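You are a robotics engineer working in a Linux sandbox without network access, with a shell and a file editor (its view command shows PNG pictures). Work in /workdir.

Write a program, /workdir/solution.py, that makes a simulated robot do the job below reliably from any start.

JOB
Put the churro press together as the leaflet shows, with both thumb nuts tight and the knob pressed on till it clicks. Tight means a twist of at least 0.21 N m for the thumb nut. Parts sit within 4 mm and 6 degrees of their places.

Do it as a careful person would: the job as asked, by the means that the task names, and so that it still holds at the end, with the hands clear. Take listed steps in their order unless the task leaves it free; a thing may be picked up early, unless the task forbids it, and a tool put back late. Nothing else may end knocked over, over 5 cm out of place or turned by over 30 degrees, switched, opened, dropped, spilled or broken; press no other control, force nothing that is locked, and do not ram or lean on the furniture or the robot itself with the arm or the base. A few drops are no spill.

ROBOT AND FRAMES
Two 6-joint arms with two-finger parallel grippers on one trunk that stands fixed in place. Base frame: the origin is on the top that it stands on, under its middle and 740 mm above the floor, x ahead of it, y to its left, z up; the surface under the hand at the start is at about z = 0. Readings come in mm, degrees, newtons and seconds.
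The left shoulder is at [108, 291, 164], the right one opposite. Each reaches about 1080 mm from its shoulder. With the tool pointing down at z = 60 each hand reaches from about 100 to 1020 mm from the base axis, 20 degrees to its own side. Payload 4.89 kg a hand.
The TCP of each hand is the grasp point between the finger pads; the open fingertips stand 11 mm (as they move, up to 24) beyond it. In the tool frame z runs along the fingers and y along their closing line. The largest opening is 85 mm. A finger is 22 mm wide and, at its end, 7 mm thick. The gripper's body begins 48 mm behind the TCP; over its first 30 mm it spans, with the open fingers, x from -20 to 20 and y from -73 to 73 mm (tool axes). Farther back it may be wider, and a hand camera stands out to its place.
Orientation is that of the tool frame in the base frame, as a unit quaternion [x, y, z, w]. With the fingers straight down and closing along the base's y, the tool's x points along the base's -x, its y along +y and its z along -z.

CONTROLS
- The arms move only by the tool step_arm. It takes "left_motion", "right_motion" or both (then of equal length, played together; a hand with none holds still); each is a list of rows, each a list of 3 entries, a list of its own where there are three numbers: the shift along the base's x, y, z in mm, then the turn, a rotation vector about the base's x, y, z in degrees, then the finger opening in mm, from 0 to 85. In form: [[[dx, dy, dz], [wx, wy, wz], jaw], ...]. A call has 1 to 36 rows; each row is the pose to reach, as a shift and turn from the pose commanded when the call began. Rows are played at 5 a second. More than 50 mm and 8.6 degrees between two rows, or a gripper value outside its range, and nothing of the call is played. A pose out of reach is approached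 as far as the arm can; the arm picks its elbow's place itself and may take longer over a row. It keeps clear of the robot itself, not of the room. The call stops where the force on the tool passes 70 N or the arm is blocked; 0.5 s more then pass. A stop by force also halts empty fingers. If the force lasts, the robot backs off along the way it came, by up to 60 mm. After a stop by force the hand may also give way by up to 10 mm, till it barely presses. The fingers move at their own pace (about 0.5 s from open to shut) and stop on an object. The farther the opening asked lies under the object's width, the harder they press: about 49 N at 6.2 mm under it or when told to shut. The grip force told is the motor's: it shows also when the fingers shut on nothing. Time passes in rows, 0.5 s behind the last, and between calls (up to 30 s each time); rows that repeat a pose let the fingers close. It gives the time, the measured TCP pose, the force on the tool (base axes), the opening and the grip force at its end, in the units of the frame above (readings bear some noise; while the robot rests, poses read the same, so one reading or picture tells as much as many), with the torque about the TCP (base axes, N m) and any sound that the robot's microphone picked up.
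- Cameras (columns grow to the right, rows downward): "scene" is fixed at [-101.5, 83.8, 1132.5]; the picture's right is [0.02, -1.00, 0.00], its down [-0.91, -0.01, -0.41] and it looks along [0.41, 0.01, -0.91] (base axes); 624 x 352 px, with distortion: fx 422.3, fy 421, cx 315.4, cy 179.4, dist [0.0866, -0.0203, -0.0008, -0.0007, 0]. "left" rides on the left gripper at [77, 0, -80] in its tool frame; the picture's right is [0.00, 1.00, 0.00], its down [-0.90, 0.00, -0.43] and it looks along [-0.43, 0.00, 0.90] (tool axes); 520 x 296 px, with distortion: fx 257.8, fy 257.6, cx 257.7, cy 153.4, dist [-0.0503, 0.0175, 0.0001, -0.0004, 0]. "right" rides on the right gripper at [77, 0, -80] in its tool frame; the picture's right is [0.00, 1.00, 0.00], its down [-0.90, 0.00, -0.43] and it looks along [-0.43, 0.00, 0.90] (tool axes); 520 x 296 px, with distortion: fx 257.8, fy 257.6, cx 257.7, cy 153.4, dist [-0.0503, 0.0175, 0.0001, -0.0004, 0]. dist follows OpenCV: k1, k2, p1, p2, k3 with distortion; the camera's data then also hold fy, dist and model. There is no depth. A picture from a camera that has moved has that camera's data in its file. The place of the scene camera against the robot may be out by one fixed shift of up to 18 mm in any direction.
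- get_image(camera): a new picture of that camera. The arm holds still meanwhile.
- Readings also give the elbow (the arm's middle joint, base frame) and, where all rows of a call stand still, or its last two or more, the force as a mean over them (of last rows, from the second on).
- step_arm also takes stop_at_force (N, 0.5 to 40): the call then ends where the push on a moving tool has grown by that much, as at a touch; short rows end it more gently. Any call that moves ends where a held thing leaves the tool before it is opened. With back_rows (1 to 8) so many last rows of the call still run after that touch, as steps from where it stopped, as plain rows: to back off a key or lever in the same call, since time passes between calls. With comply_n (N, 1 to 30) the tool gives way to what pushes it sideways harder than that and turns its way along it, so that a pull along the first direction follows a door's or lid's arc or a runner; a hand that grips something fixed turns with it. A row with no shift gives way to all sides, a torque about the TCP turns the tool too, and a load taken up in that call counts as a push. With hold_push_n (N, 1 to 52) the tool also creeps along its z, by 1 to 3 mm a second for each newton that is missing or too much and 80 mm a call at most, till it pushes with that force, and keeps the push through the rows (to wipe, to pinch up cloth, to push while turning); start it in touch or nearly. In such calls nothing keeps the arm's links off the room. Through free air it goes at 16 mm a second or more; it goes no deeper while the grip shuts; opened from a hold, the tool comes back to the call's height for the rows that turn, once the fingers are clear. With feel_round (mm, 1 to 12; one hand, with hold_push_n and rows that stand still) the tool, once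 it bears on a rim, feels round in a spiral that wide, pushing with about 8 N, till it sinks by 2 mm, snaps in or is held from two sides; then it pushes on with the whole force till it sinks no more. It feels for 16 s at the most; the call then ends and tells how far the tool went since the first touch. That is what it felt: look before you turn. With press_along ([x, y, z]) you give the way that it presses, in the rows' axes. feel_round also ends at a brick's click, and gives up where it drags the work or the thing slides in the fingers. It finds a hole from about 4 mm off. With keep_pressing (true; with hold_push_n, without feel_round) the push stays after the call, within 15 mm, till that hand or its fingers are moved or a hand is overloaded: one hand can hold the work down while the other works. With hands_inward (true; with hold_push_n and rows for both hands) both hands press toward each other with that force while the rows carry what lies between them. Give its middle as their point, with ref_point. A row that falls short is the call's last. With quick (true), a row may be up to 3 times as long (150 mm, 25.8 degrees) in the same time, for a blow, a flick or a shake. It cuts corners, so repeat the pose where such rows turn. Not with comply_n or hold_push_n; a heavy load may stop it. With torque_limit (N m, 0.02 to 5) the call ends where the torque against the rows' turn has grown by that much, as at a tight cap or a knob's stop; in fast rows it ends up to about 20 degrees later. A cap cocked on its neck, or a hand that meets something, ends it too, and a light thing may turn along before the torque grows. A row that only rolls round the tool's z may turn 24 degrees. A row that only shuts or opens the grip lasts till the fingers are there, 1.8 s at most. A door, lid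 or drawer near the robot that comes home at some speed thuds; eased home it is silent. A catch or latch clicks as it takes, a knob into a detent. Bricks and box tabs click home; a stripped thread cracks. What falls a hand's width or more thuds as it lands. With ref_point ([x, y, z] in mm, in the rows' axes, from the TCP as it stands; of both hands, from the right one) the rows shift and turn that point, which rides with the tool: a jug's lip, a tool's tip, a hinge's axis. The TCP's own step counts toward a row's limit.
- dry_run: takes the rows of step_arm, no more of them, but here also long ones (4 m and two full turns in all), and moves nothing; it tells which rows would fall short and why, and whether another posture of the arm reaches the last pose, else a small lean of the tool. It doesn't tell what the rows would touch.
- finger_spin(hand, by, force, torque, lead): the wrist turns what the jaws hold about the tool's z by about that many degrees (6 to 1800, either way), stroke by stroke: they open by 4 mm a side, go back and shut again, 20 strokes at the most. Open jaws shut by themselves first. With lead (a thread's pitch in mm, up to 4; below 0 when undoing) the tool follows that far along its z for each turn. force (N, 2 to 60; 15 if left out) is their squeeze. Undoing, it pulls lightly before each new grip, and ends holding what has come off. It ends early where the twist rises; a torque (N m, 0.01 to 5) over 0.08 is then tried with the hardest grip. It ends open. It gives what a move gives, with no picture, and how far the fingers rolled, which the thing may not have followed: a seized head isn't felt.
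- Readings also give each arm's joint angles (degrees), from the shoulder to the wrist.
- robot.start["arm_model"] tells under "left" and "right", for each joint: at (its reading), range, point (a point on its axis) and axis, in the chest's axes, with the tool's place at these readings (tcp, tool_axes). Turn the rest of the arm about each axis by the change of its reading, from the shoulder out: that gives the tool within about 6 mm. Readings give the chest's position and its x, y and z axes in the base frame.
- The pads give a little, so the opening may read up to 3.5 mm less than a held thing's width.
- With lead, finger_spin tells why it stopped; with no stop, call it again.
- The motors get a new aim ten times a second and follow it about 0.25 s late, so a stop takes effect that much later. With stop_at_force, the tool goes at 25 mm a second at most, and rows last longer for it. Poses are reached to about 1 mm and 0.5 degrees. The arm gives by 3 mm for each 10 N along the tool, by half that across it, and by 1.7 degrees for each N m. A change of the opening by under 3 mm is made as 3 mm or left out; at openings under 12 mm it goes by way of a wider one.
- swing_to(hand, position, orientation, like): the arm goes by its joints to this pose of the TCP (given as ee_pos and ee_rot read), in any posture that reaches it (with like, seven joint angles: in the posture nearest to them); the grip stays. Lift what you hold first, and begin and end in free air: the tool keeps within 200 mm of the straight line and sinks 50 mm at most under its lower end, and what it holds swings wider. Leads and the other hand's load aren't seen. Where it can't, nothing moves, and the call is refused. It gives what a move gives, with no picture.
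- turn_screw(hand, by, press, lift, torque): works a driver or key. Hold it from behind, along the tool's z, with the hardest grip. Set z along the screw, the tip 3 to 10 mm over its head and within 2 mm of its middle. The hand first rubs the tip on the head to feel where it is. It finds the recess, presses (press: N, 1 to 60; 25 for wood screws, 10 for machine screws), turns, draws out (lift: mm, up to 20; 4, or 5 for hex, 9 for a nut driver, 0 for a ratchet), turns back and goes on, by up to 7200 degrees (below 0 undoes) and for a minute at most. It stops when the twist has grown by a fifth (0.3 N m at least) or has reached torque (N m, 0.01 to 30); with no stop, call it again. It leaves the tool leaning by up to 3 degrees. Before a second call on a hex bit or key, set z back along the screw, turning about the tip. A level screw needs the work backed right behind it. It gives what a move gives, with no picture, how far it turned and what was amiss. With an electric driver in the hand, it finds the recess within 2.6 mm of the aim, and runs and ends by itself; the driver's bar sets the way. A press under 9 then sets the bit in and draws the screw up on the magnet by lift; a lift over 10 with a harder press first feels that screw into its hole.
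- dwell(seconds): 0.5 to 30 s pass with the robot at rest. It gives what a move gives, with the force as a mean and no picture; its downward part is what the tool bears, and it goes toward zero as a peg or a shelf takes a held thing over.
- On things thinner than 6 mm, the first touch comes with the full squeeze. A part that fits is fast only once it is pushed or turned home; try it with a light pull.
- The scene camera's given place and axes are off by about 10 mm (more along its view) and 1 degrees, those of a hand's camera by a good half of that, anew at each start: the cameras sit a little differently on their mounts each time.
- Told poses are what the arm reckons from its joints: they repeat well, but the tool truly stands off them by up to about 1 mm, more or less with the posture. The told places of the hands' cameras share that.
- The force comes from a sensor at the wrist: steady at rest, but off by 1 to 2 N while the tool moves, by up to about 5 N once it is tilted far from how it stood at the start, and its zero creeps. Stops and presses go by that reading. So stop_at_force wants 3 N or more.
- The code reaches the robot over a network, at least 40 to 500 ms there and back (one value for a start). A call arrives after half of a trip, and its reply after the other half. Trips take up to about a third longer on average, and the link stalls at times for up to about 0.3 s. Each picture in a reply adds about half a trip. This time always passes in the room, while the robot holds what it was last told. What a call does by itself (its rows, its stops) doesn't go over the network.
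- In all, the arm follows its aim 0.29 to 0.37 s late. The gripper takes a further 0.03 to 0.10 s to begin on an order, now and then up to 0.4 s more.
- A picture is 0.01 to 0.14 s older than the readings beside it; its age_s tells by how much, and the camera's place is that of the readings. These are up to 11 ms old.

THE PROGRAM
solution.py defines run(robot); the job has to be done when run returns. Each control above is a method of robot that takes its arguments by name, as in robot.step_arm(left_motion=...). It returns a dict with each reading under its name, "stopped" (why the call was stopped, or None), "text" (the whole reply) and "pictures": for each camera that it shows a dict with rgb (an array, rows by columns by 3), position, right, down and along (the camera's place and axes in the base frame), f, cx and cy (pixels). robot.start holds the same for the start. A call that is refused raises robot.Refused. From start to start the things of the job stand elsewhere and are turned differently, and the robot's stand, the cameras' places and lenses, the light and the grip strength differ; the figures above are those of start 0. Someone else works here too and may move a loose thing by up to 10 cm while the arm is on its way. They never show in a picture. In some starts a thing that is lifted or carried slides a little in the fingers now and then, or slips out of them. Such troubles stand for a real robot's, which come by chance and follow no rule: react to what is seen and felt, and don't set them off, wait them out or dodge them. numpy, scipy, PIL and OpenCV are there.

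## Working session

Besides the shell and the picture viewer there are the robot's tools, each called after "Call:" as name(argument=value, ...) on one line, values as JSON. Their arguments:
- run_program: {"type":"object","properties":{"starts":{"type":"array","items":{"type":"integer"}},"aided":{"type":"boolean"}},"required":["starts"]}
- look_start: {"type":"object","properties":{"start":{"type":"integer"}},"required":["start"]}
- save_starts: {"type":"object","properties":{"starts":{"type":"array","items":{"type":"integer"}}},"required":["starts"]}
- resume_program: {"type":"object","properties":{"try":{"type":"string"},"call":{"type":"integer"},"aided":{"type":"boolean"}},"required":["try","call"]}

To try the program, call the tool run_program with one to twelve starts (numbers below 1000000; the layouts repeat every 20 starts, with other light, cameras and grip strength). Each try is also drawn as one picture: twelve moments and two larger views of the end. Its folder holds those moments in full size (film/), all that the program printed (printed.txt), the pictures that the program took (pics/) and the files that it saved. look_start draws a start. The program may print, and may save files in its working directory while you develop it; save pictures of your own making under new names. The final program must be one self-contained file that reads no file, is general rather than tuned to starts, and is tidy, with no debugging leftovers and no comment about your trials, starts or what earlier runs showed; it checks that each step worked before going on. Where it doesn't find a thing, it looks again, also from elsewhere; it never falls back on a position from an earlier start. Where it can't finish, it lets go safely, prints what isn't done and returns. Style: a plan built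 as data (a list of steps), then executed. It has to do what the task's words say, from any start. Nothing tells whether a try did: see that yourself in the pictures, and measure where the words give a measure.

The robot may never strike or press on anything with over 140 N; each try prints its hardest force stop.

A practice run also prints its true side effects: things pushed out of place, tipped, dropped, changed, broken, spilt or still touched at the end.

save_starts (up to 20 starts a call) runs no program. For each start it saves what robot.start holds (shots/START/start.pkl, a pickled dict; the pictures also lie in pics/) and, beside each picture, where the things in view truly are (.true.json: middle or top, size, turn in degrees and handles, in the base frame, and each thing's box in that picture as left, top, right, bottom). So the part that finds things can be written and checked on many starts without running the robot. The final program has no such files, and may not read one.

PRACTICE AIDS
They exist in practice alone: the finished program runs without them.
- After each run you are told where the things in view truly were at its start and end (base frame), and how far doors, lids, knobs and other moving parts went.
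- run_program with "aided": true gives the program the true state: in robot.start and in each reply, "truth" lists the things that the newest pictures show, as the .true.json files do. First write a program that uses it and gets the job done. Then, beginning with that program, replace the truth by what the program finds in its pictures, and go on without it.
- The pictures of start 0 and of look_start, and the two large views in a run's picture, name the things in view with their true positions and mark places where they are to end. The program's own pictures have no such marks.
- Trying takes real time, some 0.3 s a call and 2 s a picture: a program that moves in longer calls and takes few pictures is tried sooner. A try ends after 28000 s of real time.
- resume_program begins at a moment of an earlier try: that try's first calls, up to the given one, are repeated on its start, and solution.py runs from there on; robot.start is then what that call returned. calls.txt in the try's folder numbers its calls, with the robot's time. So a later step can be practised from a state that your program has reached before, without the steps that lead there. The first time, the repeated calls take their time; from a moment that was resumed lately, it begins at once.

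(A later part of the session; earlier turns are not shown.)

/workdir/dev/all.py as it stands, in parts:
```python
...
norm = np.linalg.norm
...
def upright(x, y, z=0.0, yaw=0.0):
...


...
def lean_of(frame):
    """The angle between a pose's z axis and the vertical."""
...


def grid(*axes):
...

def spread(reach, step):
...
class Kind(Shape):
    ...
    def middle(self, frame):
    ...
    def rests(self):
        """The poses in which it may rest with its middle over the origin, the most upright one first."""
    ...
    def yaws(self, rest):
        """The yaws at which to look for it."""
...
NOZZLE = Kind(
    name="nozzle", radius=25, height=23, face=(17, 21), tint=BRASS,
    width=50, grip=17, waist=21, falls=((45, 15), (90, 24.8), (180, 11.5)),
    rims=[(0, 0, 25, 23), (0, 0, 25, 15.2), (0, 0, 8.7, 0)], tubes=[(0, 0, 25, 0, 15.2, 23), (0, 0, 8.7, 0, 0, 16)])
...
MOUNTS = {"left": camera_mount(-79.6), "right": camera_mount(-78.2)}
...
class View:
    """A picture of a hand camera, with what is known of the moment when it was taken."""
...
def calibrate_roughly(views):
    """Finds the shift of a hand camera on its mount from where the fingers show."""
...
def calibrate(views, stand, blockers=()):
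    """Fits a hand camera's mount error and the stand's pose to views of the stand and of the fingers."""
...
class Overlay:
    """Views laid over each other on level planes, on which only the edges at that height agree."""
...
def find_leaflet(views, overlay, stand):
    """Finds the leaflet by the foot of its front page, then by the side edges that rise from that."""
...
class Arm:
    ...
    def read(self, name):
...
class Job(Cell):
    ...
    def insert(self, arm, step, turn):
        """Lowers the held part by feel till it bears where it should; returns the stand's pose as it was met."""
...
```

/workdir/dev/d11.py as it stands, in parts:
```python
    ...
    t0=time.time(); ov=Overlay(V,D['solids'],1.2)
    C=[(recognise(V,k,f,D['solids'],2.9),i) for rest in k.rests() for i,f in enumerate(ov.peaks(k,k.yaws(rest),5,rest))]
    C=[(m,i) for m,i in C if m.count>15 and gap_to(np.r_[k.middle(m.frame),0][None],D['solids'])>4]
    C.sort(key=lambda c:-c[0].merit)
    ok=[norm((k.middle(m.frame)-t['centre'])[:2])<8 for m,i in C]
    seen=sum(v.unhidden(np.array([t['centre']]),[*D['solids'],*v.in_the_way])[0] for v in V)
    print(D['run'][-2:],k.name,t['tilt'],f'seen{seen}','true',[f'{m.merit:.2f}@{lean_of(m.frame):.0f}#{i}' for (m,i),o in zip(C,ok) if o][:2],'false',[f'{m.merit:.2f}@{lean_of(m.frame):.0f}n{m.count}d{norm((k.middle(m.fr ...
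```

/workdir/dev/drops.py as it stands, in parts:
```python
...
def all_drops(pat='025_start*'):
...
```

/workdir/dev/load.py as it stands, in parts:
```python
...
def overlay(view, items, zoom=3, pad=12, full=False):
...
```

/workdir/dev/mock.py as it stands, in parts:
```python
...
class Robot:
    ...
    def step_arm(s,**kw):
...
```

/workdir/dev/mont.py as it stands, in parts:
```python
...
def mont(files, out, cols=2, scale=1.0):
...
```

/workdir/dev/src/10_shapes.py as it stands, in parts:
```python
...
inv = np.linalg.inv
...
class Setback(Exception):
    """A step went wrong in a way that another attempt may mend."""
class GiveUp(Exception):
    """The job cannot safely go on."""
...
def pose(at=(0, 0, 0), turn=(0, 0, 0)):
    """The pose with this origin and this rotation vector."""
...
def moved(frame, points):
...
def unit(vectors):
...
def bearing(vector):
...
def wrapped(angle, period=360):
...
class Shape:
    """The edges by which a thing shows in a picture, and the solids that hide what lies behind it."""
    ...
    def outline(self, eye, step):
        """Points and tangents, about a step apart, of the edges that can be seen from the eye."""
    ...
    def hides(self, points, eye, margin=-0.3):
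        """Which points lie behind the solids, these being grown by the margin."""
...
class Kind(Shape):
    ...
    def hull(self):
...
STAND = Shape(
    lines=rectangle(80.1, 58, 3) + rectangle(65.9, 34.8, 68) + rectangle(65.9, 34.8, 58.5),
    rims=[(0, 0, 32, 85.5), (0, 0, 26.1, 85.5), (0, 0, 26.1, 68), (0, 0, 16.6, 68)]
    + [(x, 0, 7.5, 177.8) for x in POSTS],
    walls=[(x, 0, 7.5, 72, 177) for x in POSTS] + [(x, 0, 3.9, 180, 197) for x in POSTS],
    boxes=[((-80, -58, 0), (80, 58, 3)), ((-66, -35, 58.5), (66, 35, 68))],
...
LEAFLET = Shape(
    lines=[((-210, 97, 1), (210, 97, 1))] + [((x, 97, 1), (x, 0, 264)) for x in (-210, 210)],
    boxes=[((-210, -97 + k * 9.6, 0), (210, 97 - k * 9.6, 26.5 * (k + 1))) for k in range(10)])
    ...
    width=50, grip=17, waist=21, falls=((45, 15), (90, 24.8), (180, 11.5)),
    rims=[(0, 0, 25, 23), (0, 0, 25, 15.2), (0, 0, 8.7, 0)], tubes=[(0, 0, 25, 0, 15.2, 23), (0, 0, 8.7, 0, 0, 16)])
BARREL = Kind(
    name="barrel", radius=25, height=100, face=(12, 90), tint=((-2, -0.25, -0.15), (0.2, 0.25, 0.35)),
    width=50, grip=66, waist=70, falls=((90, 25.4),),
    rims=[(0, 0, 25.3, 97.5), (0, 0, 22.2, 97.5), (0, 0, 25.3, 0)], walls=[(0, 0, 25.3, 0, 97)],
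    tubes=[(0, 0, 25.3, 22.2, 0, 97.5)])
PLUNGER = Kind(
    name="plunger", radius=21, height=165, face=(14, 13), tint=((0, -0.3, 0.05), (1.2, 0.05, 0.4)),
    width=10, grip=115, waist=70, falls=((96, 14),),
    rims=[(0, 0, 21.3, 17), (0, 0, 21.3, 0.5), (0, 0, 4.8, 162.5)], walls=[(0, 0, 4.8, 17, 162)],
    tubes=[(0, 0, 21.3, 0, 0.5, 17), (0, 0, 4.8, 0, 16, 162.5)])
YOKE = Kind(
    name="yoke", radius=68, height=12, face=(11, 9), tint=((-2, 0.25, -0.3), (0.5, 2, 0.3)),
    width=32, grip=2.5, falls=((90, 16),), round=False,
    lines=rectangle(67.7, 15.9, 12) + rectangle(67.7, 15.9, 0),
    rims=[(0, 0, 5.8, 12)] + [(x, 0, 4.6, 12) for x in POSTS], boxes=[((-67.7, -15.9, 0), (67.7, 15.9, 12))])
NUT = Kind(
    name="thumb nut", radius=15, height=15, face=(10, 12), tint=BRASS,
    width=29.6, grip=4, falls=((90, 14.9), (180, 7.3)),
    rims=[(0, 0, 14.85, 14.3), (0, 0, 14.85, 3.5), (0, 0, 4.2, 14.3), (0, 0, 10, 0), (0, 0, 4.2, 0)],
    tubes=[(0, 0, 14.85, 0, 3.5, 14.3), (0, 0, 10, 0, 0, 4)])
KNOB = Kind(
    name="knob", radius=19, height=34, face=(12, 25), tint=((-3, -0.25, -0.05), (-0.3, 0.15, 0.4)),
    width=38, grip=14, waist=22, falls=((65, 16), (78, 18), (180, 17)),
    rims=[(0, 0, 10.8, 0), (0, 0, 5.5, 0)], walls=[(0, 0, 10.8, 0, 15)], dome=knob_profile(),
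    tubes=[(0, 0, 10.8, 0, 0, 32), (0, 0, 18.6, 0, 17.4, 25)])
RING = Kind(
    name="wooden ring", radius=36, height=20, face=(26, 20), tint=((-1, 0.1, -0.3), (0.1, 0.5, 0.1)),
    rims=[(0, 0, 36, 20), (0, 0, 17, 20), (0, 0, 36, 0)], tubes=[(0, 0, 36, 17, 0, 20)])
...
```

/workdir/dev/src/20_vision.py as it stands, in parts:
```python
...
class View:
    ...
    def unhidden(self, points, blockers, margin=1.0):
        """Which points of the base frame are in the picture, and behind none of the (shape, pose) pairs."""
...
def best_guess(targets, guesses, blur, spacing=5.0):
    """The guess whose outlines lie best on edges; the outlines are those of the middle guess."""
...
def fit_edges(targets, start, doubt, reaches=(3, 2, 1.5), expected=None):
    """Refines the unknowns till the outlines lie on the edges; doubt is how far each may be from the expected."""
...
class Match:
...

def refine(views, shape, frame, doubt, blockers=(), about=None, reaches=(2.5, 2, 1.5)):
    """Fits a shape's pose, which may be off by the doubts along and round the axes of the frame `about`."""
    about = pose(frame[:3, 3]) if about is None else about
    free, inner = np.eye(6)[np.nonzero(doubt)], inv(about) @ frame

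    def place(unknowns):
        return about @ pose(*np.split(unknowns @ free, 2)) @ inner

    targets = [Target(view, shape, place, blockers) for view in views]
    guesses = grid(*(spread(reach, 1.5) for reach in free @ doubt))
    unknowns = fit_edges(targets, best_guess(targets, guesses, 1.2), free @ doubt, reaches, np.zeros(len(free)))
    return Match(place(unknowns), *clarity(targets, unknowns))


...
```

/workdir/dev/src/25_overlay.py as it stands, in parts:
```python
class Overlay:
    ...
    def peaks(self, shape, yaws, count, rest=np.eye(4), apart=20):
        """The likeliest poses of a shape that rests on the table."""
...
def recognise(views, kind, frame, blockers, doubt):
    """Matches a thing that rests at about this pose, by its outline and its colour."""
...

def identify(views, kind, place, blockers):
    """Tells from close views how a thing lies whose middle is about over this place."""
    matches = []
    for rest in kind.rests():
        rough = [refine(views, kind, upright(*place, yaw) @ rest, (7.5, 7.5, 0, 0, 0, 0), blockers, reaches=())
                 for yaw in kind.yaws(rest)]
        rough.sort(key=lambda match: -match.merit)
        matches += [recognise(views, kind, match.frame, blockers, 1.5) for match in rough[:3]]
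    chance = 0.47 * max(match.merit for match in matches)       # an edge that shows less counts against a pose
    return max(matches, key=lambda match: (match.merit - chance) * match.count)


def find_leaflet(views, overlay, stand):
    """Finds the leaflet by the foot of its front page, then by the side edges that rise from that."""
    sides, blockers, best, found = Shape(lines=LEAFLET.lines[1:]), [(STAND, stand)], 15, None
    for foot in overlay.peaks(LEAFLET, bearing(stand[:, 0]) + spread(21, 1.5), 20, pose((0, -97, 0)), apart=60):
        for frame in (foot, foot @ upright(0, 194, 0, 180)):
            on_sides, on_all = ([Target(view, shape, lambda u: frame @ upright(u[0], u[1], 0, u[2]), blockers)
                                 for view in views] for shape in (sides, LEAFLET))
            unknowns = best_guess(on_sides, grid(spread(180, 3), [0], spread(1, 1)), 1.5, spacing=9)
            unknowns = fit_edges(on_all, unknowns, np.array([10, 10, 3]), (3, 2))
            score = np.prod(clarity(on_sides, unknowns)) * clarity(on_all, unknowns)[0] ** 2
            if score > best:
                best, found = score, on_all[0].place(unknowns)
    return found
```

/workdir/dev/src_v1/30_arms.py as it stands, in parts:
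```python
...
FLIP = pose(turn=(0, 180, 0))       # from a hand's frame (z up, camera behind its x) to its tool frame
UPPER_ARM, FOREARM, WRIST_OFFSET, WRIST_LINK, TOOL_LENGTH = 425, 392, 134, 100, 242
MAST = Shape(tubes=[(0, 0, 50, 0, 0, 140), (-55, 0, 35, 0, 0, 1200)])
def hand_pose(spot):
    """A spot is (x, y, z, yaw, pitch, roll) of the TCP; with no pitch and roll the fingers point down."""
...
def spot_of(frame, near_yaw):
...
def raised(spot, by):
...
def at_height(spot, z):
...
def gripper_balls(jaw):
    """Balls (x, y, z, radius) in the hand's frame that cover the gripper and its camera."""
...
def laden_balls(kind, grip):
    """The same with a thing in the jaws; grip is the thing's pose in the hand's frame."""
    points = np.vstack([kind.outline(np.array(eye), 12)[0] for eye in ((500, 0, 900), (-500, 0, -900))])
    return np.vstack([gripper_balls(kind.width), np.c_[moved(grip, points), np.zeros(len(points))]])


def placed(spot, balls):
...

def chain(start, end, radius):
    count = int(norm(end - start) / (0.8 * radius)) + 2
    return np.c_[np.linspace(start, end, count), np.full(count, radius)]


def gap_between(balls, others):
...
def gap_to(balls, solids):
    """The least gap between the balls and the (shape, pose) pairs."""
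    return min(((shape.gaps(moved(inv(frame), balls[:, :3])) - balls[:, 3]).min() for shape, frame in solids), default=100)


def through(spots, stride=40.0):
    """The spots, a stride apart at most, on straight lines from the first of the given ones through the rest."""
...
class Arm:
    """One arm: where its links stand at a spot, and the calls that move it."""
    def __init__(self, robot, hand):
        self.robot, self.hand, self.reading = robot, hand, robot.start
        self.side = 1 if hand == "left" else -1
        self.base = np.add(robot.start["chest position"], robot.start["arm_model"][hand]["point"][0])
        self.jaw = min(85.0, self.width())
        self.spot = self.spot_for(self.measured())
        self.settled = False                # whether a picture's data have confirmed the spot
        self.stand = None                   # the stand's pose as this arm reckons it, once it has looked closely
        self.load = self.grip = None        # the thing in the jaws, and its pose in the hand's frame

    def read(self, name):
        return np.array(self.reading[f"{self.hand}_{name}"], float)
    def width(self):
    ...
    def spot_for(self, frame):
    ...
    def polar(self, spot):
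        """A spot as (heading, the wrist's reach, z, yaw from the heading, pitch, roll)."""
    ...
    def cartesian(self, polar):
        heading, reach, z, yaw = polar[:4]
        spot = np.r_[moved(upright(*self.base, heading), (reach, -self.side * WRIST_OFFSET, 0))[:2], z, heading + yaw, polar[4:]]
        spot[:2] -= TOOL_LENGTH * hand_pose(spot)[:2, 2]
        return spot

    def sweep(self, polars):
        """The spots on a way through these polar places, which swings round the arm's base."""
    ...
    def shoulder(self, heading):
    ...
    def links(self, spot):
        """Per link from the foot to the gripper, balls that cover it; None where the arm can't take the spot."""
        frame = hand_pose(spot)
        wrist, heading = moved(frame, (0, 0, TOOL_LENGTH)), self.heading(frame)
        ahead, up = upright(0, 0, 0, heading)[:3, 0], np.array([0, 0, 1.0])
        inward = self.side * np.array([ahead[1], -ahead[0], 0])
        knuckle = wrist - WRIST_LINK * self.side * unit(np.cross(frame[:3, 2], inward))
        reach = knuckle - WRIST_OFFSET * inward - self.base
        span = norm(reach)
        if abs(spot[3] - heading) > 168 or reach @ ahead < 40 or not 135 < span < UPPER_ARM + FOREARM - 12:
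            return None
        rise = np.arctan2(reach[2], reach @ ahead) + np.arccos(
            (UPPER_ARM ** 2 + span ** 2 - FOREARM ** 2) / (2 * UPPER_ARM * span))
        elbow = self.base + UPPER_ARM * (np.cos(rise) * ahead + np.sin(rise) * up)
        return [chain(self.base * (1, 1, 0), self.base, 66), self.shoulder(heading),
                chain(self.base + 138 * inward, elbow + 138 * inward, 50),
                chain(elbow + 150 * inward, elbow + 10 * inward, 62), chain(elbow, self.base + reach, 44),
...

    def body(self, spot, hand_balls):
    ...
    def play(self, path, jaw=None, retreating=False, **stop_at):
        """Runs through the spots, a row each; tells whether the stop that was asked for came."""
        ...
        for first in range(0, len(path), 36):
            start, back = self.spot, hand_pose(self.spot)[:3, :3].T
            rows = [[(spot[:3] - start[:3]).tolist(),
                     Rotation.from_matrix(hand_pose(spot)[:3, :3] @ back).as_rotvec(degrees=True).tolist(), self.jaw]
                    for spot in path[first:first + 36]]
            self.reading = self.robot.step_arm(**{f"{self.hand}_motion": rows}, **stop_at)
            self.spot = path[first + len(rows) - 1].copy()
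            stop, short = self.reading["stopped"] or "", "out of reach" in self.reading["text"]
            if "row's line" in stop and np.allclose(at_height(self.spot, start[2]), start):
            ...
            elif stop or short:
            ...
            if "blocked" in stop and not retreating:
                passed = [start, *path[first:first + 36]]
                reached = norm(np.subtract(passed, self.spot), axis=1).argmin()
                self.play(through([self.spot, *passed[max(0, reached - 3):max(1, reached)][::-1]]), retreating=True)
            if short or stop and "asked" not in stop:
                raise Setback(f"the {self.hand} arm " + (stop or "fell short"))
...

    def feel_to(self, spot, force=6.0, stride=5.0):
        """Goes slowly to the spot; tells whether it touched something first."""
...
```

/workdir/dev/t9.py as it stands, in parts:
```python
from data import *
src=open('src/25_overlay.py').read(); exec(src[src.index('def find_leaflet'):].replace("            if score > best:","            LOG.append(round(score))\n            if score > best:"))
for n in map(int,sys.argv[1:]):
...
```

```bash
cd /workdir/dev; python - <<'E'
p='src/20_vision.py'; s=open(p).read()
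s=s.replace('''about=None, reaches=(2.5, 2, 1.5)):''','''about=None, roughly=False):''')
s=s.replace('''    guesses = grid(*(spread(reach, 1.5) for reach in free @ doubt))
    unknowns = fit_edges(targets, best_guess(targets, guesses, 1.2), free @ doubt, reaches, np.zeros(len(free)))
''','''    unknowns = best_guess(targets, grid(*(spread(reach, 2.5 if roughly else 1.5) for reach in free @ doubt)), 1.2)
    if not roughly:
        unknowns = fit_edges(targets, unknowns, free @ doubt, (2.5, 2, 1.5), np.zeros(len(free)))
''')
open(p,'w').write(s)
p='src/25_overlay.py'; s=open(p).read()
a=s.index('def identify'); b=s.index('def find_leaflet')
s=s[:a]+'''def identify(views, kind, place, blockers):
    """Tells how a thing lies whose middle is about at this place."""
    views = [view for view in views if view.unhidden(np.array([place]), view.in_the_way)[0]][-4:] or views[:1]
    matches = []
    for rest in kind.rests():
        rough = [refine(views, kind, upright(*place[:2], 0, yaw) @ rest, (10, 10, 0, 0, 0, 0), blockers, roughly=True)
                 for yaw in kind.yaws(rest)]
        rough.sort(key=lambda match: -match.merit)
        matches += [recognise(views, kind, match.frame, blockers, 3) for match in rough[:3]]
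    chance = 0.47 * max(match.merit for match in matches)       # an edge that shows less counts against a pose
    return max(matches, key=lambda match: (match.merit - chance) * match.count)


def standing(views, overlay, kind, blockers):
    """Matches for a thing that stands upright somewhere on the table."""
    return [recognise(views, kind, frame, blockers, 2.9) for frame in overlay.peaks(kind, kind.yaws(np.eye(4)), 6)]


def lying(views, overlay, kind, blockers):
    """Matches for a thing that rests in any way somewhere on the table."""
    places = []
    for rest in kind.rests():
        for frame in overlay.peaks(kind, kind.yaws(rest), 4, rest):
            if all(norm((kind.middle(frame) - place)[:2]) > 8 for place in places):
                places.append(kind.middle(frame))
    return [identify(views, kind, place, blockers) for place in places]


'''+s[b:]
open(p,'w').write(s)
p='d11.py'; s=open(p).read()
s=s.replace("C=[(recognise(V,k,f,D['solids'],2.9),i) for rest in k.rests() for i,f in enumerate(ov.peaks(k,k.yaws(rest),5,rest))]","C=[(m,m.count) for m in lying(V,ov,k,D['solids'])]").replace("C.sort(key=lambda c:-c[0].merit)","C.sort(key=lambda c:-(c[0].merit-.25)*c[0].count**.5)").replace("if o][:2]","if o][:1]").replace("if not o][:3]","if not o][:2],'FIRST' if ok[:1]==[True] else '-'")
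open(p,'w').write(s)
E
export OMP_NUM_THREADS=1; (python d11.py 0 > /tmp/a.txt & python d11.py 1 > /tmp/b.txt; wait); cat /tmp/a.txt /tmp/b.txt | sort -k2,3 | tr -d "'"
```

```text
14 barrel 90 seen3 true [0.59@90#287] false [0.34@90n114d154, 0.32@90n91d221] FIRST 23s
18 barrel 90 seen3 true [0.63@90#263] false [0.69@90n78d322, 0.39@0n107d119] FIRST 18s
19 barrel 90 seen3 true [0.40@90#287] false [0.36@90n116d194, 0.21@90n57d336] FIRST 23s
t2 barrel 90 seen3 true [0.56@90#288] false [0.41@90n134d134, 0.31@90n307d58] FIRST 22s
t9 barrel 90 seen3 true [0.61@90#242] false [0.40@90n174d261, 0.35@90n75d335] FIRST 20s
12 knob 180 seen3 true [0.71@180#145] false [0.12@65n25d480, 0.08@65n30d482] FIRST 21s
14 knob 180 seen3 true [0.65@180#136] false [0.45@78n43d417, 0.38@78n37d419] FIRST 21s
15 knob 180 seen3 true [0.69@180#151] false [0.29@78n99d283, 0.24@65n50d388] FIRST 22s
19 knob 180 seen2 true [0.77@78#48] false [0.64@0n27d390, 0.30@65n57d424] FIRST 24s
t4 knob 180 seen3 true [0.75@180#147] false [0.34@78n41d402, 0.06@65n71d313] FIRST 22s
t8 knob 180 seen3 true [0.79@180#156] false [0.42@78n73d132, 0.00@78n23d262] FIRST 23s
10 knob 65 seen0 true [] false [0.55@65n18d602, 0.31@65n66d489] - 22s
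18 knob 65 seen3 true [0.65@65#87] false [0.36@65n91d303, 0.33@78n138d294] FIRST 24s
t9 knob 65 seen3 true [0.82@65#96] false [0.36@65n124d173, 0.34@65n130d174] FIRST 26s
12 nozzle 45 seen3 true [0.50@45#153] false [0.60@0n36d261, 0.43@90n95d298] FIRST 29s
19 nozzle 45 seen3 true [0.50@45#156] false [0.42@45n128d195, 0.38@90n68d346] FIRST 32s
18 nozzle 90 seen3 true [] false [0.60@90n55d301, 0.51@45n67d223] - 34s
10 plunger 96 seen3 true [0.55@96#265] false [0.41@96n38d310, 0.15@96n102d340] FIRST 45s
18 plunger 96 seen3 true [0.63@96#253] false [0.32@0n42d217, 0.30@96n56d168] FIRST 42s
19 plunger 96 seen3 true [0.56@96#248] false [0.35@96n70d344, 0.29@96n86d312] FIRST 39s
t9 plunger 96 seen3 true [0.60@96#264] false [0.24@96n49d467, 0.16@96n51d266] FIRST 47s
12 thumb nut 180 seen3 true [0.73@180#146] false [0.51@90n43d194, 0.37@90n106d130] FIRST 12s
18 thumb nut 180 seen3 true [0.47@180#142] false [0.60@90n79d252, 0.56@90n44d296] - 11s
t8 thumb nut 180 seen3 true [0.58@180#134] false [0.28@180n76d325, 0.23@90n135d250] FIRST 10s
10 yoke 180 seen3 true [0.86@0#293] false [0.58@90n140d271, 0.57@90n139d277] FIRST 31s
t8 yoke 180 seen3 true [0.85@0#289] false [0.45@90n99d231, 0.56@90n29d355] FIRST 29s
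15 yoke 90 seen2 true [0.77@90#191] false [0.33@90n114d139, 0.28@90n78d421] FIRST 19s
```

```bash
cd /workdir/dev; cat > d12.py <<'E'
from drops import *
ims=[]
for D in all_drops('025_start18'):
    t=D['truth']; k=D['kind']; V=D['far']
    if k is NOZZLE:
        m=identify(V,k,np.array(t['centre']),D['solids']); print(m.merit,lean_of(m.frame),k.middle(m.frame),t['centre'])
        ov=Overlay(V,D['solids'],1.2)
        for rest in k.rests(): print(lean_of(rest),[k.middle(f)[:2].round() for f in ov.peaks(k,k.yaws(rest),4,rest)])
        for v in V: ims.append(overlay(v,[(k,m.frame)],1,full=True))
        for v in V: ims.append(overlay(v,[(k,m.frame)],5,14))
mont(ims,'/workdir/work/m.png',3)
E
python d12.py
```

```text
0.3523186446808851 90.0 [516.86 218.85  24.8 ] [518.0, 219.0, 24.0]
0.0 [array([511., 215.]), array([157.,  65.]), array([339.,  89.]), array([ 33., 217.])]
45.0 [array([339., 657.]), array([375., 657.]), array([ 65., 209.]), array([151.,  81.])]
90.0 [array([259.,  77.]), array([207., 409.]), array([209.,  33.]), array([329., 121.])]
180.0 [array([519., 215.]), array([341.,  79.]), array([251., 213.]), array([ 21., 221.])]
```

View /workdir/work/m.png

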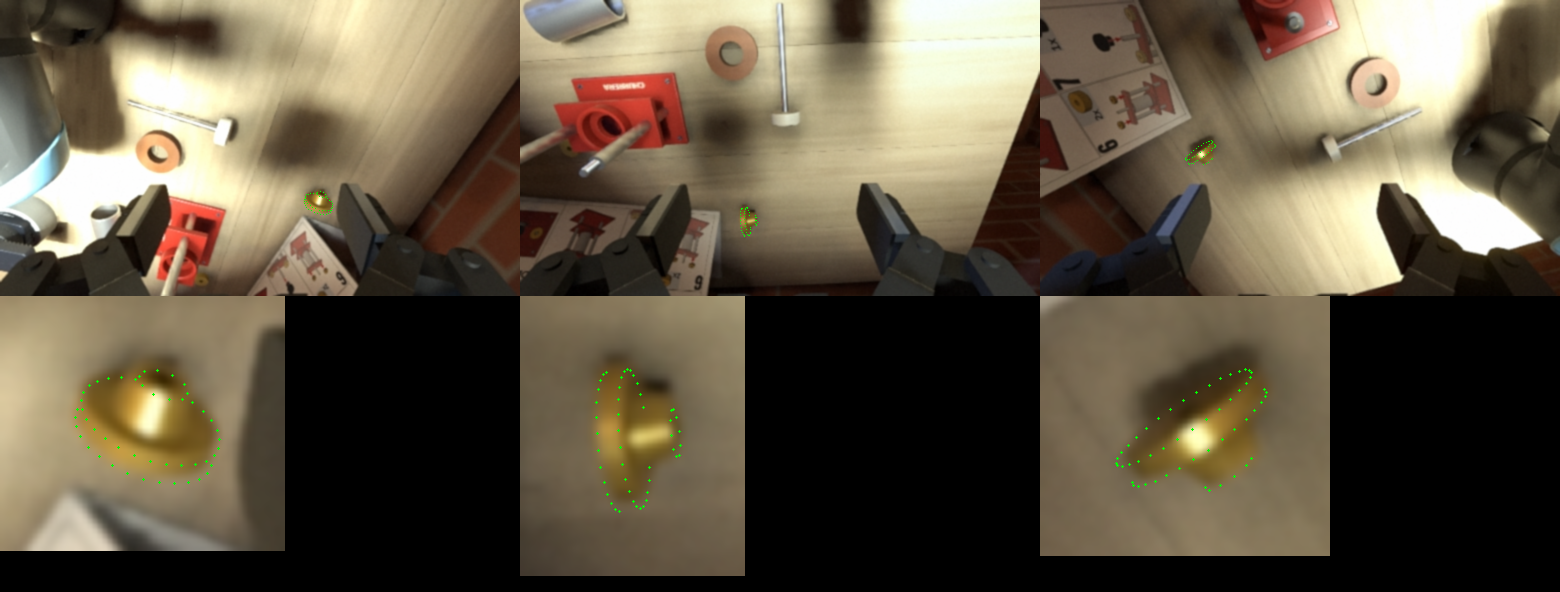

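```bash
cd /workdir/dev; python - <<'E'
p='src/10_shapes.py'; s=open(p).read()
s=s.replace('''    rims=[(0, 0, 25, 23), (0, 0, 25, 15.2), (0, 0, 8.7, 0)], tubes=[(0, 0, 25, 0, 15.2, 23), (0, 0, 8.7, 0, 0, 16)])''','''    rims=[(0, 0, 25, 23), (0, 0, 25, 15.2), (0, 0, 8.7, 0)], walls=[(0, 0, 10, 0, 12)],
    tubes=[(0, 0, 25, 0, 15.2, 23), (0, 0, 8.7, 0, 0, 16)])''')
open(p,'w').write(s)

p='src/30_arms.py'; s=open(p).read()
s=s.replace('''    points = np.vstack([kind.outline(np.array(eye), 12)[0] for eye in ((500, 0, 900), (-500, 0, -900))])
    return np.vstack([gripper_balls(kind.width), np.c_[moved(grip, points), np.zeros(len(points))]])
''','''    return np.vstack([gripper_balls(kind.width), np.insert(moved(grip, kind.hull()), 3, 0, axis=1)])
''')
s=s.replace('''def chain(start''','''def lowest(balls):
    return (balls[:, 2] - balls[:, 3]).min()


def chain(start''')
s=s.replace('''    return min(((shape.gaps(moved(inv(frame), balls[:, :3])) - balls[:, 3]).min() for shape, frame in solids), default=100)
''','''    gaps = [shape.gaps(moved(inv(frame), balls[:, :3])) - balls[:, 3] for shape, frame in solids]
    return np.min(gaps, initial=1000)
''')
s=s.replace('''        spot = np.r_[moved(upright(*self.base, heading), (reach, -self.side * WRIST_OFFSET, 0))[:2], z, heading + yaw, polar[4:]]
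''','''        wrist = moved(upright(*self.base, heading), (reach, -self.side * WRIST_OFFSET, 0))
        spot = np.r_[wrist[:2], z, heading + yaw, polar[4:]]
''')
s=s.replace('''        knuckle = wrist - WRIST_LINK * self.side * unit(np.cross(frame[:3, 2], inward))
''','''        link = self.side * unit(np.cross(frame[:3, 2], inward))
        knuckle = wrist - WRIST_LINK * link
''')
s=s.replace('''        if abs(spot[3] - heading) > 168 or reach @ ahead < 40 or not 135 < span < UPPER_ARM + FOREARM - 12:
''','''        twist = max(abs(spot[3] - heading), abs(bearing(link @ frame[:3, :3])))
        if twist > 168 or reach @ ahead < 40 or not 135 < span < UPPER_ARM + FOREARM - 12:
''')
s=s.replace('''        self.load = self.grip = None        # the thing in the jaws, and its pose in the hand's frame
''','''        self.load = self.grip = None        # the thing in the jaws, and its pose in the hand's frame
        self.sounds = []                    # what the microphone picked up during its moves
''')
s=s.replace('''            start, back = self.spot, hand_pose(self.spot)[:3, :3].T
            rows = [[(spot[:3] - start[:3]).tolist(),
                     Rotation.from_matrix(hand_pose(spot)[:3, :3] @ back).as_rotvec(degrees=True).tolist(), self.jaw]
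                    for spot in path[first:first + 36]]
            self.reading = self.robot.step_arm(**{f"{self.hand}_motion": rows}, **stop_at)
            self.spot = path[first + len(rows) - 1].copy()
''','''            start, spots = self.spot, path[first:first + 36]
            turns = Rotation.from_matrix([(hand_pose(spot) @ inv(hand_pose(start)))[:3, :3] for spot in spots])
            rows = [[(spot - start)[:3].tolist(), turn.tolist(), self.jaw]
                    for spot, turn in zip(spots, turns.as_rotvec(degrees=True))]
            self.reading = self.robot.step_arm(**{f"{self.hand}_motion": rows}, **stop_at)
            self.spot = spots[-1].copy()
            self.sounds += [self.reading["heard"]] if "heard" in self.reading else []
''')
s=s.replace('''                passed = [start, *path[first:first + 36]]
                reached = norm(np.subtract(passed, self.spot), axis=1).argmin()
                self.play(through([self.spot, *passed[max(0, reached - 3):max(1, reached)][::-1]]), retreating=True)
''','''                passed = [start, *spots[:norm(np.subtract(spots, self.spot), axis=1).argmin()]]
                self.play(through([self.spot, *passed[:-4:-1]]), retreating=True)
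''')
open(p,'w').write(s)
E
cat > src/40_cell.py <<'E'


# ---------------------------------------------------------------- the work cell: what stands where, and ways round it

CORNER = Shape(boxes=[((-2000, 435, 0), (2000, 2000, 2000)), ((745, -2000, 0), (2000, 2000, 2000))])
SIDES = Shape(boxes=[CORNER.boxes[1], ((-2000, -2000, 0), (-745, 2000, 2000))])
TABLE = (640, 430)      # half its size, about the stand and in the stand's axes
LOOK_HEIGHT = 235       # of the TCP: the fingers stay over all loose parts
CEILING = 480


@dataclass(eq=False)
class Thing:
    kind: Shape
    frame: np.ndarray = None        # None while it is held or missing
    last_seen: np.ndarray = None    # where to look first when it is missing
    fixed: bool = False             # part of the press


class Cell:
    """Keeps track of the things and the arms, and moves the arms clear of them and of each other."""

    def __init__(self, robot):
        self.robot = robot
        self.arms = [Arm(robot, hand) for hand in MOUNTS]
        self.stand, self.leaflet = Thing(STAND, fixed=True), Thing(LEAFLET)
        self.parts = [Thing(kind) for kind in (NOZZLE, BARREL, PLUNGER, YOKE, NUT, NUT, KNOB)]
        self.loose = [Thing(RING), *self.parts]
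        self.things = [self.stand, self.leaflet, *self.loose]

    def other(self, arm):
        return self.arms[arm is self.arms[0]]

    def solids(self, ignoring=()):
        return [(thing.kind, thing.frame) for thing in self.things if thing.frame is not None and thing not in ignoring]

    def room(self):
        """The mast, and the walls as far as they are known: one is behind the leaflet and one to its right."""
        if self.stand.frame is None:
            return [(MAST, np.eye(4))]
        if self.leaflet.frame is None:
            return [(MAST, np.eye(4)), (SIDES, self.stand.frame)]
        behind = moved(inv(self.stand.frame), self.leaflet.frame[:3, 3])[1] > 0
        return [(MAST, np.eye(4)), (CORNER, self.stand.frame @ upright(0, 0, 0, 0 if behind else 180))]

    def clearance(self, arm, spot, hand_balls, ignoring=(), floor=0):
        """The gap between the arm and the things; -inf where it can't be or meets the floor, the room or itself."""
        links, hand = arm.links(spot), placed(spot, hand_balls)
        if links is None or lowest(hand) < floor or lowest(np.vstack(links[4:])) < 15:
            return -np.inf
        balls = np.vstack([np.vstack(links[1:]) + (0, 0, 0, 8), hand])
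        firm = min(gap_between(hand, np.vstack(links[:5])) - 25,
                   gap_between(np.vstack(links[5:]), np.vstack(links[:3])) - 33, gap_to(balls, self.room()) + 4)
        return min(firm + 2, gap_to(balls, self.solids(ignoring))) if firm > 0 else -np.inf

    def column_gap(self, arm, spot, hand_balls, ignoring=()):
        """The least clearance on the way straight down to the spot."""
        gaps = [self.clearance(arm, spot, hand_balls, ignoring)]
        for rise in (20, 45, 75, 110, 150):
            if gaps[-1] > 0 and arm.links(raised(spot, rise)) is not None:
                gaps.append(self.clearance(arm, raised(spot, rise), hand_balls, ignoring))
        return min(gaps)

    def route(self, arm, start, goal, hand_balls, ignoring=(), avoid=None):
        """The lowest clear way from over the start to over the goal, or None; avoid is the other arm's body."""
        def lifted(spot, height):
            while height > spot[2] and arm.links(at_height(spot, height)) is None:
                height -= 15
            return at_height(spot, max(height, spot[2]))

        def gap(spot):
            if avoid is not None and gap_between(arm.body(spot, hand_balls), avoid) < least_apart:
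                return -np.inf
            return self.clearance(arm, spot, hand_balls, ignoring, floor=20)

        headings = np.linspace(arm.polar(start)[0], arm.polar(goal)[0], 25)
        enough = min(20, gap_to(np.vstack([arm.shoulder(heading) for heading in headings]), self.solids(ignoring)) - 9)
        best, found = 2, None
        if enough < best:
            return None
        least_apart = 0 if avoid is None else min(30, gap_between(arm.body(start, hand_balls), avoid) - 3)
        for height in np.arange(min(start[2], goal[2]), max(CEILING, start[2], goal[2]) + 1, 25):
            first, last = (arm.polar(lifted(spot, height)) for spot in (start, goal))
            for reach in (None, 300, 480):
                middle = [np.r_[(first[0] + last[0]) / 2, reach, height, (first + last)[3:] / 2]] if reach else []
                path, least = arm.sweep([first, *middle, last]), np.inf
                if all((least := min(least, gap(spot))) > best for spot in [path[0], *path[:0:-1]]):
                    best, found = least + 2, through([start, *path])
                    if least >= enough:
                        return found
        return found

    def kept_low(self, arm, path):
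        """The same way, rising only shortly before it must: a part that slips out falls no farther than need be."""
        level = [spot for spot, before in zip(path, [arm.spot, *path]) if norm(at_height(spot - before, 0)) > 0.01]
        lowered, balls = [arm.spot], arm.balls()
        for index, spot in enumerate(level):
            z = lowered[-1][2]
            while z < spot[2] and any(self.clearance(arm, at_height(ahead, z), balls, floor=20) < 18
                                      for ahead in [lowered[-1], *level[index:index + 2]]):
                z = min(z + 20, spot[2])
            lowered += [at_height(lowered[-1], z)] * int(z > lowered[-1][2]) + [at_height(spot, z)]
        return lowered

    def parking(self, arm, spots, hand_balls, ignoring=()):
        """The way, empty if need be, by which the other arm gets clear of these spots; None if there is none."""
        other = self.other(arm)
        swept = np.vstack([arm.body(spot, hand_balls) for spot in spots])
        swept = swept[np.unique(np.rint(swept / 12), axis=0, return_index=True)[1]]
        here, now = other.polar(other.spot), gap_between(other.body(other.spot, other.balls()), swept)
        if now > 45:
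            return []
        places = []
        for turn, reach, z in grid(spread(105, 15), (180, 300, 430, 580), (360, 500)):
            spot = other.cartesian(np.r_[here[0] + turn, reach, z, np.clip(here[3], -150, 150), 0, 0])
            if self.clearance(other, spot, other.balls(), ignoring) > 12:
                apart = gap_between(other.body(spot, other.balls()), swept)
                if apart > max(25, now + 5):
                    places.append((abs(turn) / 5 - min(apart, 100), spot))
        for _, spot in sorted(places, key=lambda place: place[0])[:20]:
            path = self.route(other, other.spot, spot, other.balls(), ignoring, arm.body(arm.spot, arm.balls()))
            if path:
                return path + through([path[-1], spot])
        return [] if now > 25 else None

    def travel(self, arm, goal, onward=()):
        """Moves the arm to the goal, with the other one out of the way, also of the spots that come next."""
        path = self.route(arm, arm.spot, goal, arm.balls())
        if path and arm.load:
            path = self.kept_low(arm, path)
            path = through([*path, at_height(goal, max(goal[2], path[-1][2]))], 30)
        parking = path and self.parking(arm, [*path, *through([path[-1], goal]), *onward], arm.balls())
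        if parking is None:
            raise Setback(f"the {arm.hand} arm has no clear way")
        self.other(arm).play(parking)
        arm.play(path)
        if path[-1][2] > goal[2] + 0.1 and arm.feel_to(goal):
            raise Setback(f"the {arm.hand} hand touched something on its way down")

    def back_off(self, arm):
        """Raises the hand slowly till it is clear of the things."""
        spot = raised(arm.spot, 35)
        while (spot[2] < 420 and arm.links(raised(spot, 10)) is not None
               and gap_to(placed(spot, arm.balls()), self.solids()) < 12):
            spot = raised(spot, 10)
        if arm.feel_to(spot, force=12):
            raise Setback(f"the {arm.hand} hand caught on something as it rose")

    def drawn_back(self, arm, heading, reach, yaw):
        """A polar place high over the table, as near to this reach as leaves the elbow clear of the walls."""
        for reach in range(reach, 520, 20):
            elbow = arm.links(arm.cartesian(np.r_[heading, reach, 440, 0, 0, 0]))[3]
            if gap_to(elbow, self.room()) > 15 and (self.stand.frame is not None or abs(elbow[:, 1]).max() < 530):
                break
        return np.r_[heading, reach, 440, yaw, 0, 0]
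E
cat > src/45_scout.py <<'E'


# ---------------------------------------------------------------- looking for things

class Scout(Cell):
    """Finds the things with the hand cameras, and finds them again when they have moved or fallen."""

    def __init__(self, robot):
        super().__init__(robot)
        self.mount_errors = {hand: np.zeros(6) for hand in MOUNTS}
        self.decoys = []        # (kind, place) where a closer look did not bear a sighting out

    def look(self, arm):
        """Takes a picture; its camera data tell the hand's pose more finely than the readings do."""
        picture = self.robot.get_image(camera=arm.hand)["pictures"][arm.hand]
        other = self.other(arm)
        balls = np.vstack([*(arm.links(arm.spot) or ()), other.body(other.spot, other.balls())])
        view = View(picture, arm.hand, arm.width(), self.mount_errors, Shape(tubes=MAST.tubes, balls=balls))
        arm.spot = arm.spot + (spot_of(view.tool @ FLIP, arm.spot[3]) - arm.spot) * (0.4 if arm.settled else 1)
        arm.settled = True
        return view

    def look_from(self, arm, spots):
        """Yields pictures from those of the spots that the arm can get to."""
        for spot in spots:
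            if self.column_gap(arm, spot, arm.balls()) > 6:
                with suppress(Setback):
                    self.travel(arm, spot)
                    yield self.look(arm)

    @staticmethod
    def aimed(arm, point, distance, yaw, pitch):
        """The spot from which the camera looks at the point; the yaw counts from the arm's heading."""
        frame = hand_pose((0, 0, 0, arm.heading(pose(point)) + yaw, pitch, 0))
        frame[:3, 3] = point - moved(frame @ FLIP @ MOUNTS[arm.hand], (0, 0, distance))
        return arm.spot_for(frame)

    def handiest(self, point):
        return sorted(self.arms, key=lambda arm: abs(norm((point - arm.base)[:2]) - 450) + 100 * (arm.stand is None))

    def close_views(self, point, distance, blockers):
        """Up to three pictures of a place from different sides."""
        views, sides = [], []
        for farther, arm, yaw in product((0, 90), self.handiest(point), (-110, 0, 110, 155, 55, -55, -155)):
            spot = self.aimed(arm, point, distance + farther, yaw, 0 if farther else 10)
            eye = (hand_pose(spot) @ FLIP @ MOUNTS[arm.hand])[:3, 3]
            hidden = any(shape.hides(moved(inv(frame), [point]), moved(inv(frame), eye), 3) for shape, frame in blockers)
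            if len(views) < 3 and not hidden and all(abs(wrapped(spot[3] - side)) > 40 for side in sides):
                for view in self.look_from(arm, [spot]):
                    views.append(view)
                    sides.append(spot[3])
        return views

    def lookouts(self, near):
        """Batches of pictures: of the given place first, then all round from more and more places."""
        for arm in self.handiest(near) if near is not None else ():
            yield self.look_from(arm, [self.aimed(arm, near * (1, 1, 0), 420, yaw, 0) for yaw in (-90, 0, 90)])
        headings = [arm.polar(arm.spot)[0] for arm in self.arms]
        for reach, heading in ((260, None), (460, None), (400, -30), (400, 25), (300, -60)):
            views = []
            for arm, present in zip(self.arms, headings):
                place = present if heading is None else arm.side * heading, reach
                yaws = spread(150, 75) * (1 if arm.polar(arm.spot)[3] < 0 else -1)
                views += self.look_from(arm, [arm.cartesian(self.drawn_back(arm, *place, yaw)) for yaw in yaws])
            yield views

    def missing(self):
        return [thing for thing in self.loose if thing.frame is None and all(arm.load is not thing for arm in self.arms)]

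    def plausible(self, kind, match):
        """Whether a match is over the table and not within something else."""
        middle = kind.middle(match.frame)
        return (match.count > 15 and (abs(moved(inv(self.stand.frame), middle)[:2]) < TABLE).all()
                and gap_to(np.array([[*middle, 0]]), self.solids()) > 4)

    def survey(self):
        """The first look round. The arms draw back without swinging, as their shoulders might meet a tall part."""
        for arm in self.arms:
            start = arm.polar(raised(arm.spot, 50))
            arm.play(through([arm.spot, *arm.sweep([start, self.drawn_back(arm, start[0], 260, start[3])])]), 85)
        views = []
        for batch in self.lookouts(None):
            views += batch
            if self.stand.frame is None:
                self.find_stand(views)
            if self.stand.frame is not None:
                self.find_standing(views)
            if not set(self.parts) & set(self.missing()):
                break
        if self.stand.frame is None:
            raise GiveUp("the press's stand was not found")

    def find_stand(self, views):
        """Finds the stand, and by it and the fingers how the cameras sit on their mounts."""
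        by_hand = {view.hand: [other for other in views if other.hand == view.hand] for view in views}
        for own in by_hand.values():
            calibrate_roughly(own[:5])
        for frame in Overlay(views, [], 2.0).peaks(STAND, np.arange(0, 180, 5), 4):
            fits = {hand: calibrate(own, frame) for hand, own in by_hand.items()}
            fits = {hand: fit for hand, fit in fits.items() if fit[1].merit > 0.48 and fit[1].count > 250}
            if fits:
                self.mount_errors.update({hand: error for hand, (error, _) in fits.items()})
                self.stand.frame = max((match for _, match in fits.values()), key=lambda match: match.count).frame
                return

    def find_standing(self, views):
        """Finds the leaflet and the things that stand upright; the clearest matches claim their places first."""
        if self.leaflet.frame is None:
            self.leaflet.frame = find_leaflet(views, Overlay(views, self.solids(), 1.2), self.stand.frame)
        overlay = Overlay(views, self.solids(), 1.2)
        sightings = [(kind, match) for kind in dict.fromkeys(thing.kind for thing in self.missing())
                     for match in standing(views, overlay, kind, self.solids())]
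        for kind, match in sorted(sightings, key=lambda sighting: -sighting[1].merit):
            wanted = [thing for thing in self.missing() if thing.kind is kind]
            if wanted and match.merit > 0.4 and self.plausible(kind, match):
                wanted[0].frame = match.frame

    def lose(self, thing, near):
        thing.frame, thing.last_seen, thing.fixed = None, np.array(near[:3]), False

    def search(self, thing):
        """Looks for a missing thing, however it may lie, till it is found or no place to look from is left."""
        views, near = [], thing.last_seen
        for batch in map(list, self.lookouts(near)):
            views = views[-6:] + batch
            if batch:
                self.find_knocked(views)
                self.find_lying(thing, views)
            if thing.frame is not None:
                return
        thing.last_seen = None

    def find_knocked(self, views):
        """Finds again the things that are plainly no longer where they were."""
        for thing in self.loose:
            if thing.frame is not None and not thing.fixed:
                match = recognise(views, thing.kind, thing.frame, self.solids([thing]), 4.5)
                if match.count > 60 and match.merit < 0.25:
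                    self.lose(thing, thing.frame[:3, 3])
                    self.find_lying(thing, views)

    def find_lying(self, thing, views):
        """Looks closely at the likeliest sightings of a missing thing, till one is borne out."""
        def promise(match):
            middle = kind.middle(match.frame)
            letdowns = sum(other is kind and norm(place - middle) < 15 for other, place in self.decoys)
            away = 0 if thing.last_seen is None else norm((middle - thing.last_seen)[:2])
            return (match.merit - 0.15 - 0.13 * letdowns) * np.sqrt(match.count) / (1 + away / 400)

        kind, solids = thing.kind, self.solids()
        matches = [match for match in lying(views, Overlay(views, solids, 1.2), kind, solids)
                   if self.plausible(kind, match) and promise(match) > 1]
        for match in sorted(matches, key=promise, reverse=True)[:3]:
            thing.frame, middle = match.frame, kind.middle(match.frame)
            close = self.close_views(middle, 205 + kind.height / 2, solids)
            match = identify(close, kind, middle, solids) if close else match
            thing.frame = None
            if match.merit > 0.38 and self.plausible(kind, match):
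                thing.frame = match.frame
                return
            self.decoys.append((kind, middle))

    def calibrate_closely(self, arm):
        """Looks at the stand from all round, for the accuracy that setting parts into it takes."""
        point, views = moved(self.stand.frame, (0, 0, 90)), []
        distance = 310 if any(part.kind is PLUNGER and part.fixed for part in self.parts) else 265
        for looks in (((-100, 0), (-20, -20), (30, 10), (110, -10), (0, 0)), ((60, 0), (-60, 10), (150, 0), (-140, 0))):
            views += self.look_from(arm, [self.aimed(arm, point, distance, *look) for look in looks])
            if len(views) > 3:
                error, match = calibrate(views, self.stand.frame, self.solids([self.stand]))
                if match.merit > 0.45:
                    self.mount_errors[arm.hand], arm.stand = error, match.frame
                    return
        raise Setback(f"the {arm.hand} camera gave no clear picture of the stand")
E
grep -h -B1 "^Done" ../runs/02[23]*/log.txt | grep REFINE | awk '{k=$2; for(i=1;i<=NF;i++) if($i=="merit") m[k]=m[k]" "$(i+1)} END{for(k in m) print k,m[k]}'
```

```text
yoke  0.81 0.82 0.67 0.79
barrel  0.84 0.82 0.83 0.87 0.88 0.85 0.86
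thumb  0.68 0.70 0.76 0.76 0.64 0.79 0.78 0.79
plunger  0.52 0.37 0.56 0.61 0.49
knob  0.86 0.86 0.82 0.83
nozzle  0.91 0.96 0.98 0.94 0.82 0.74 0.67 0.98 0.73 0.85
```

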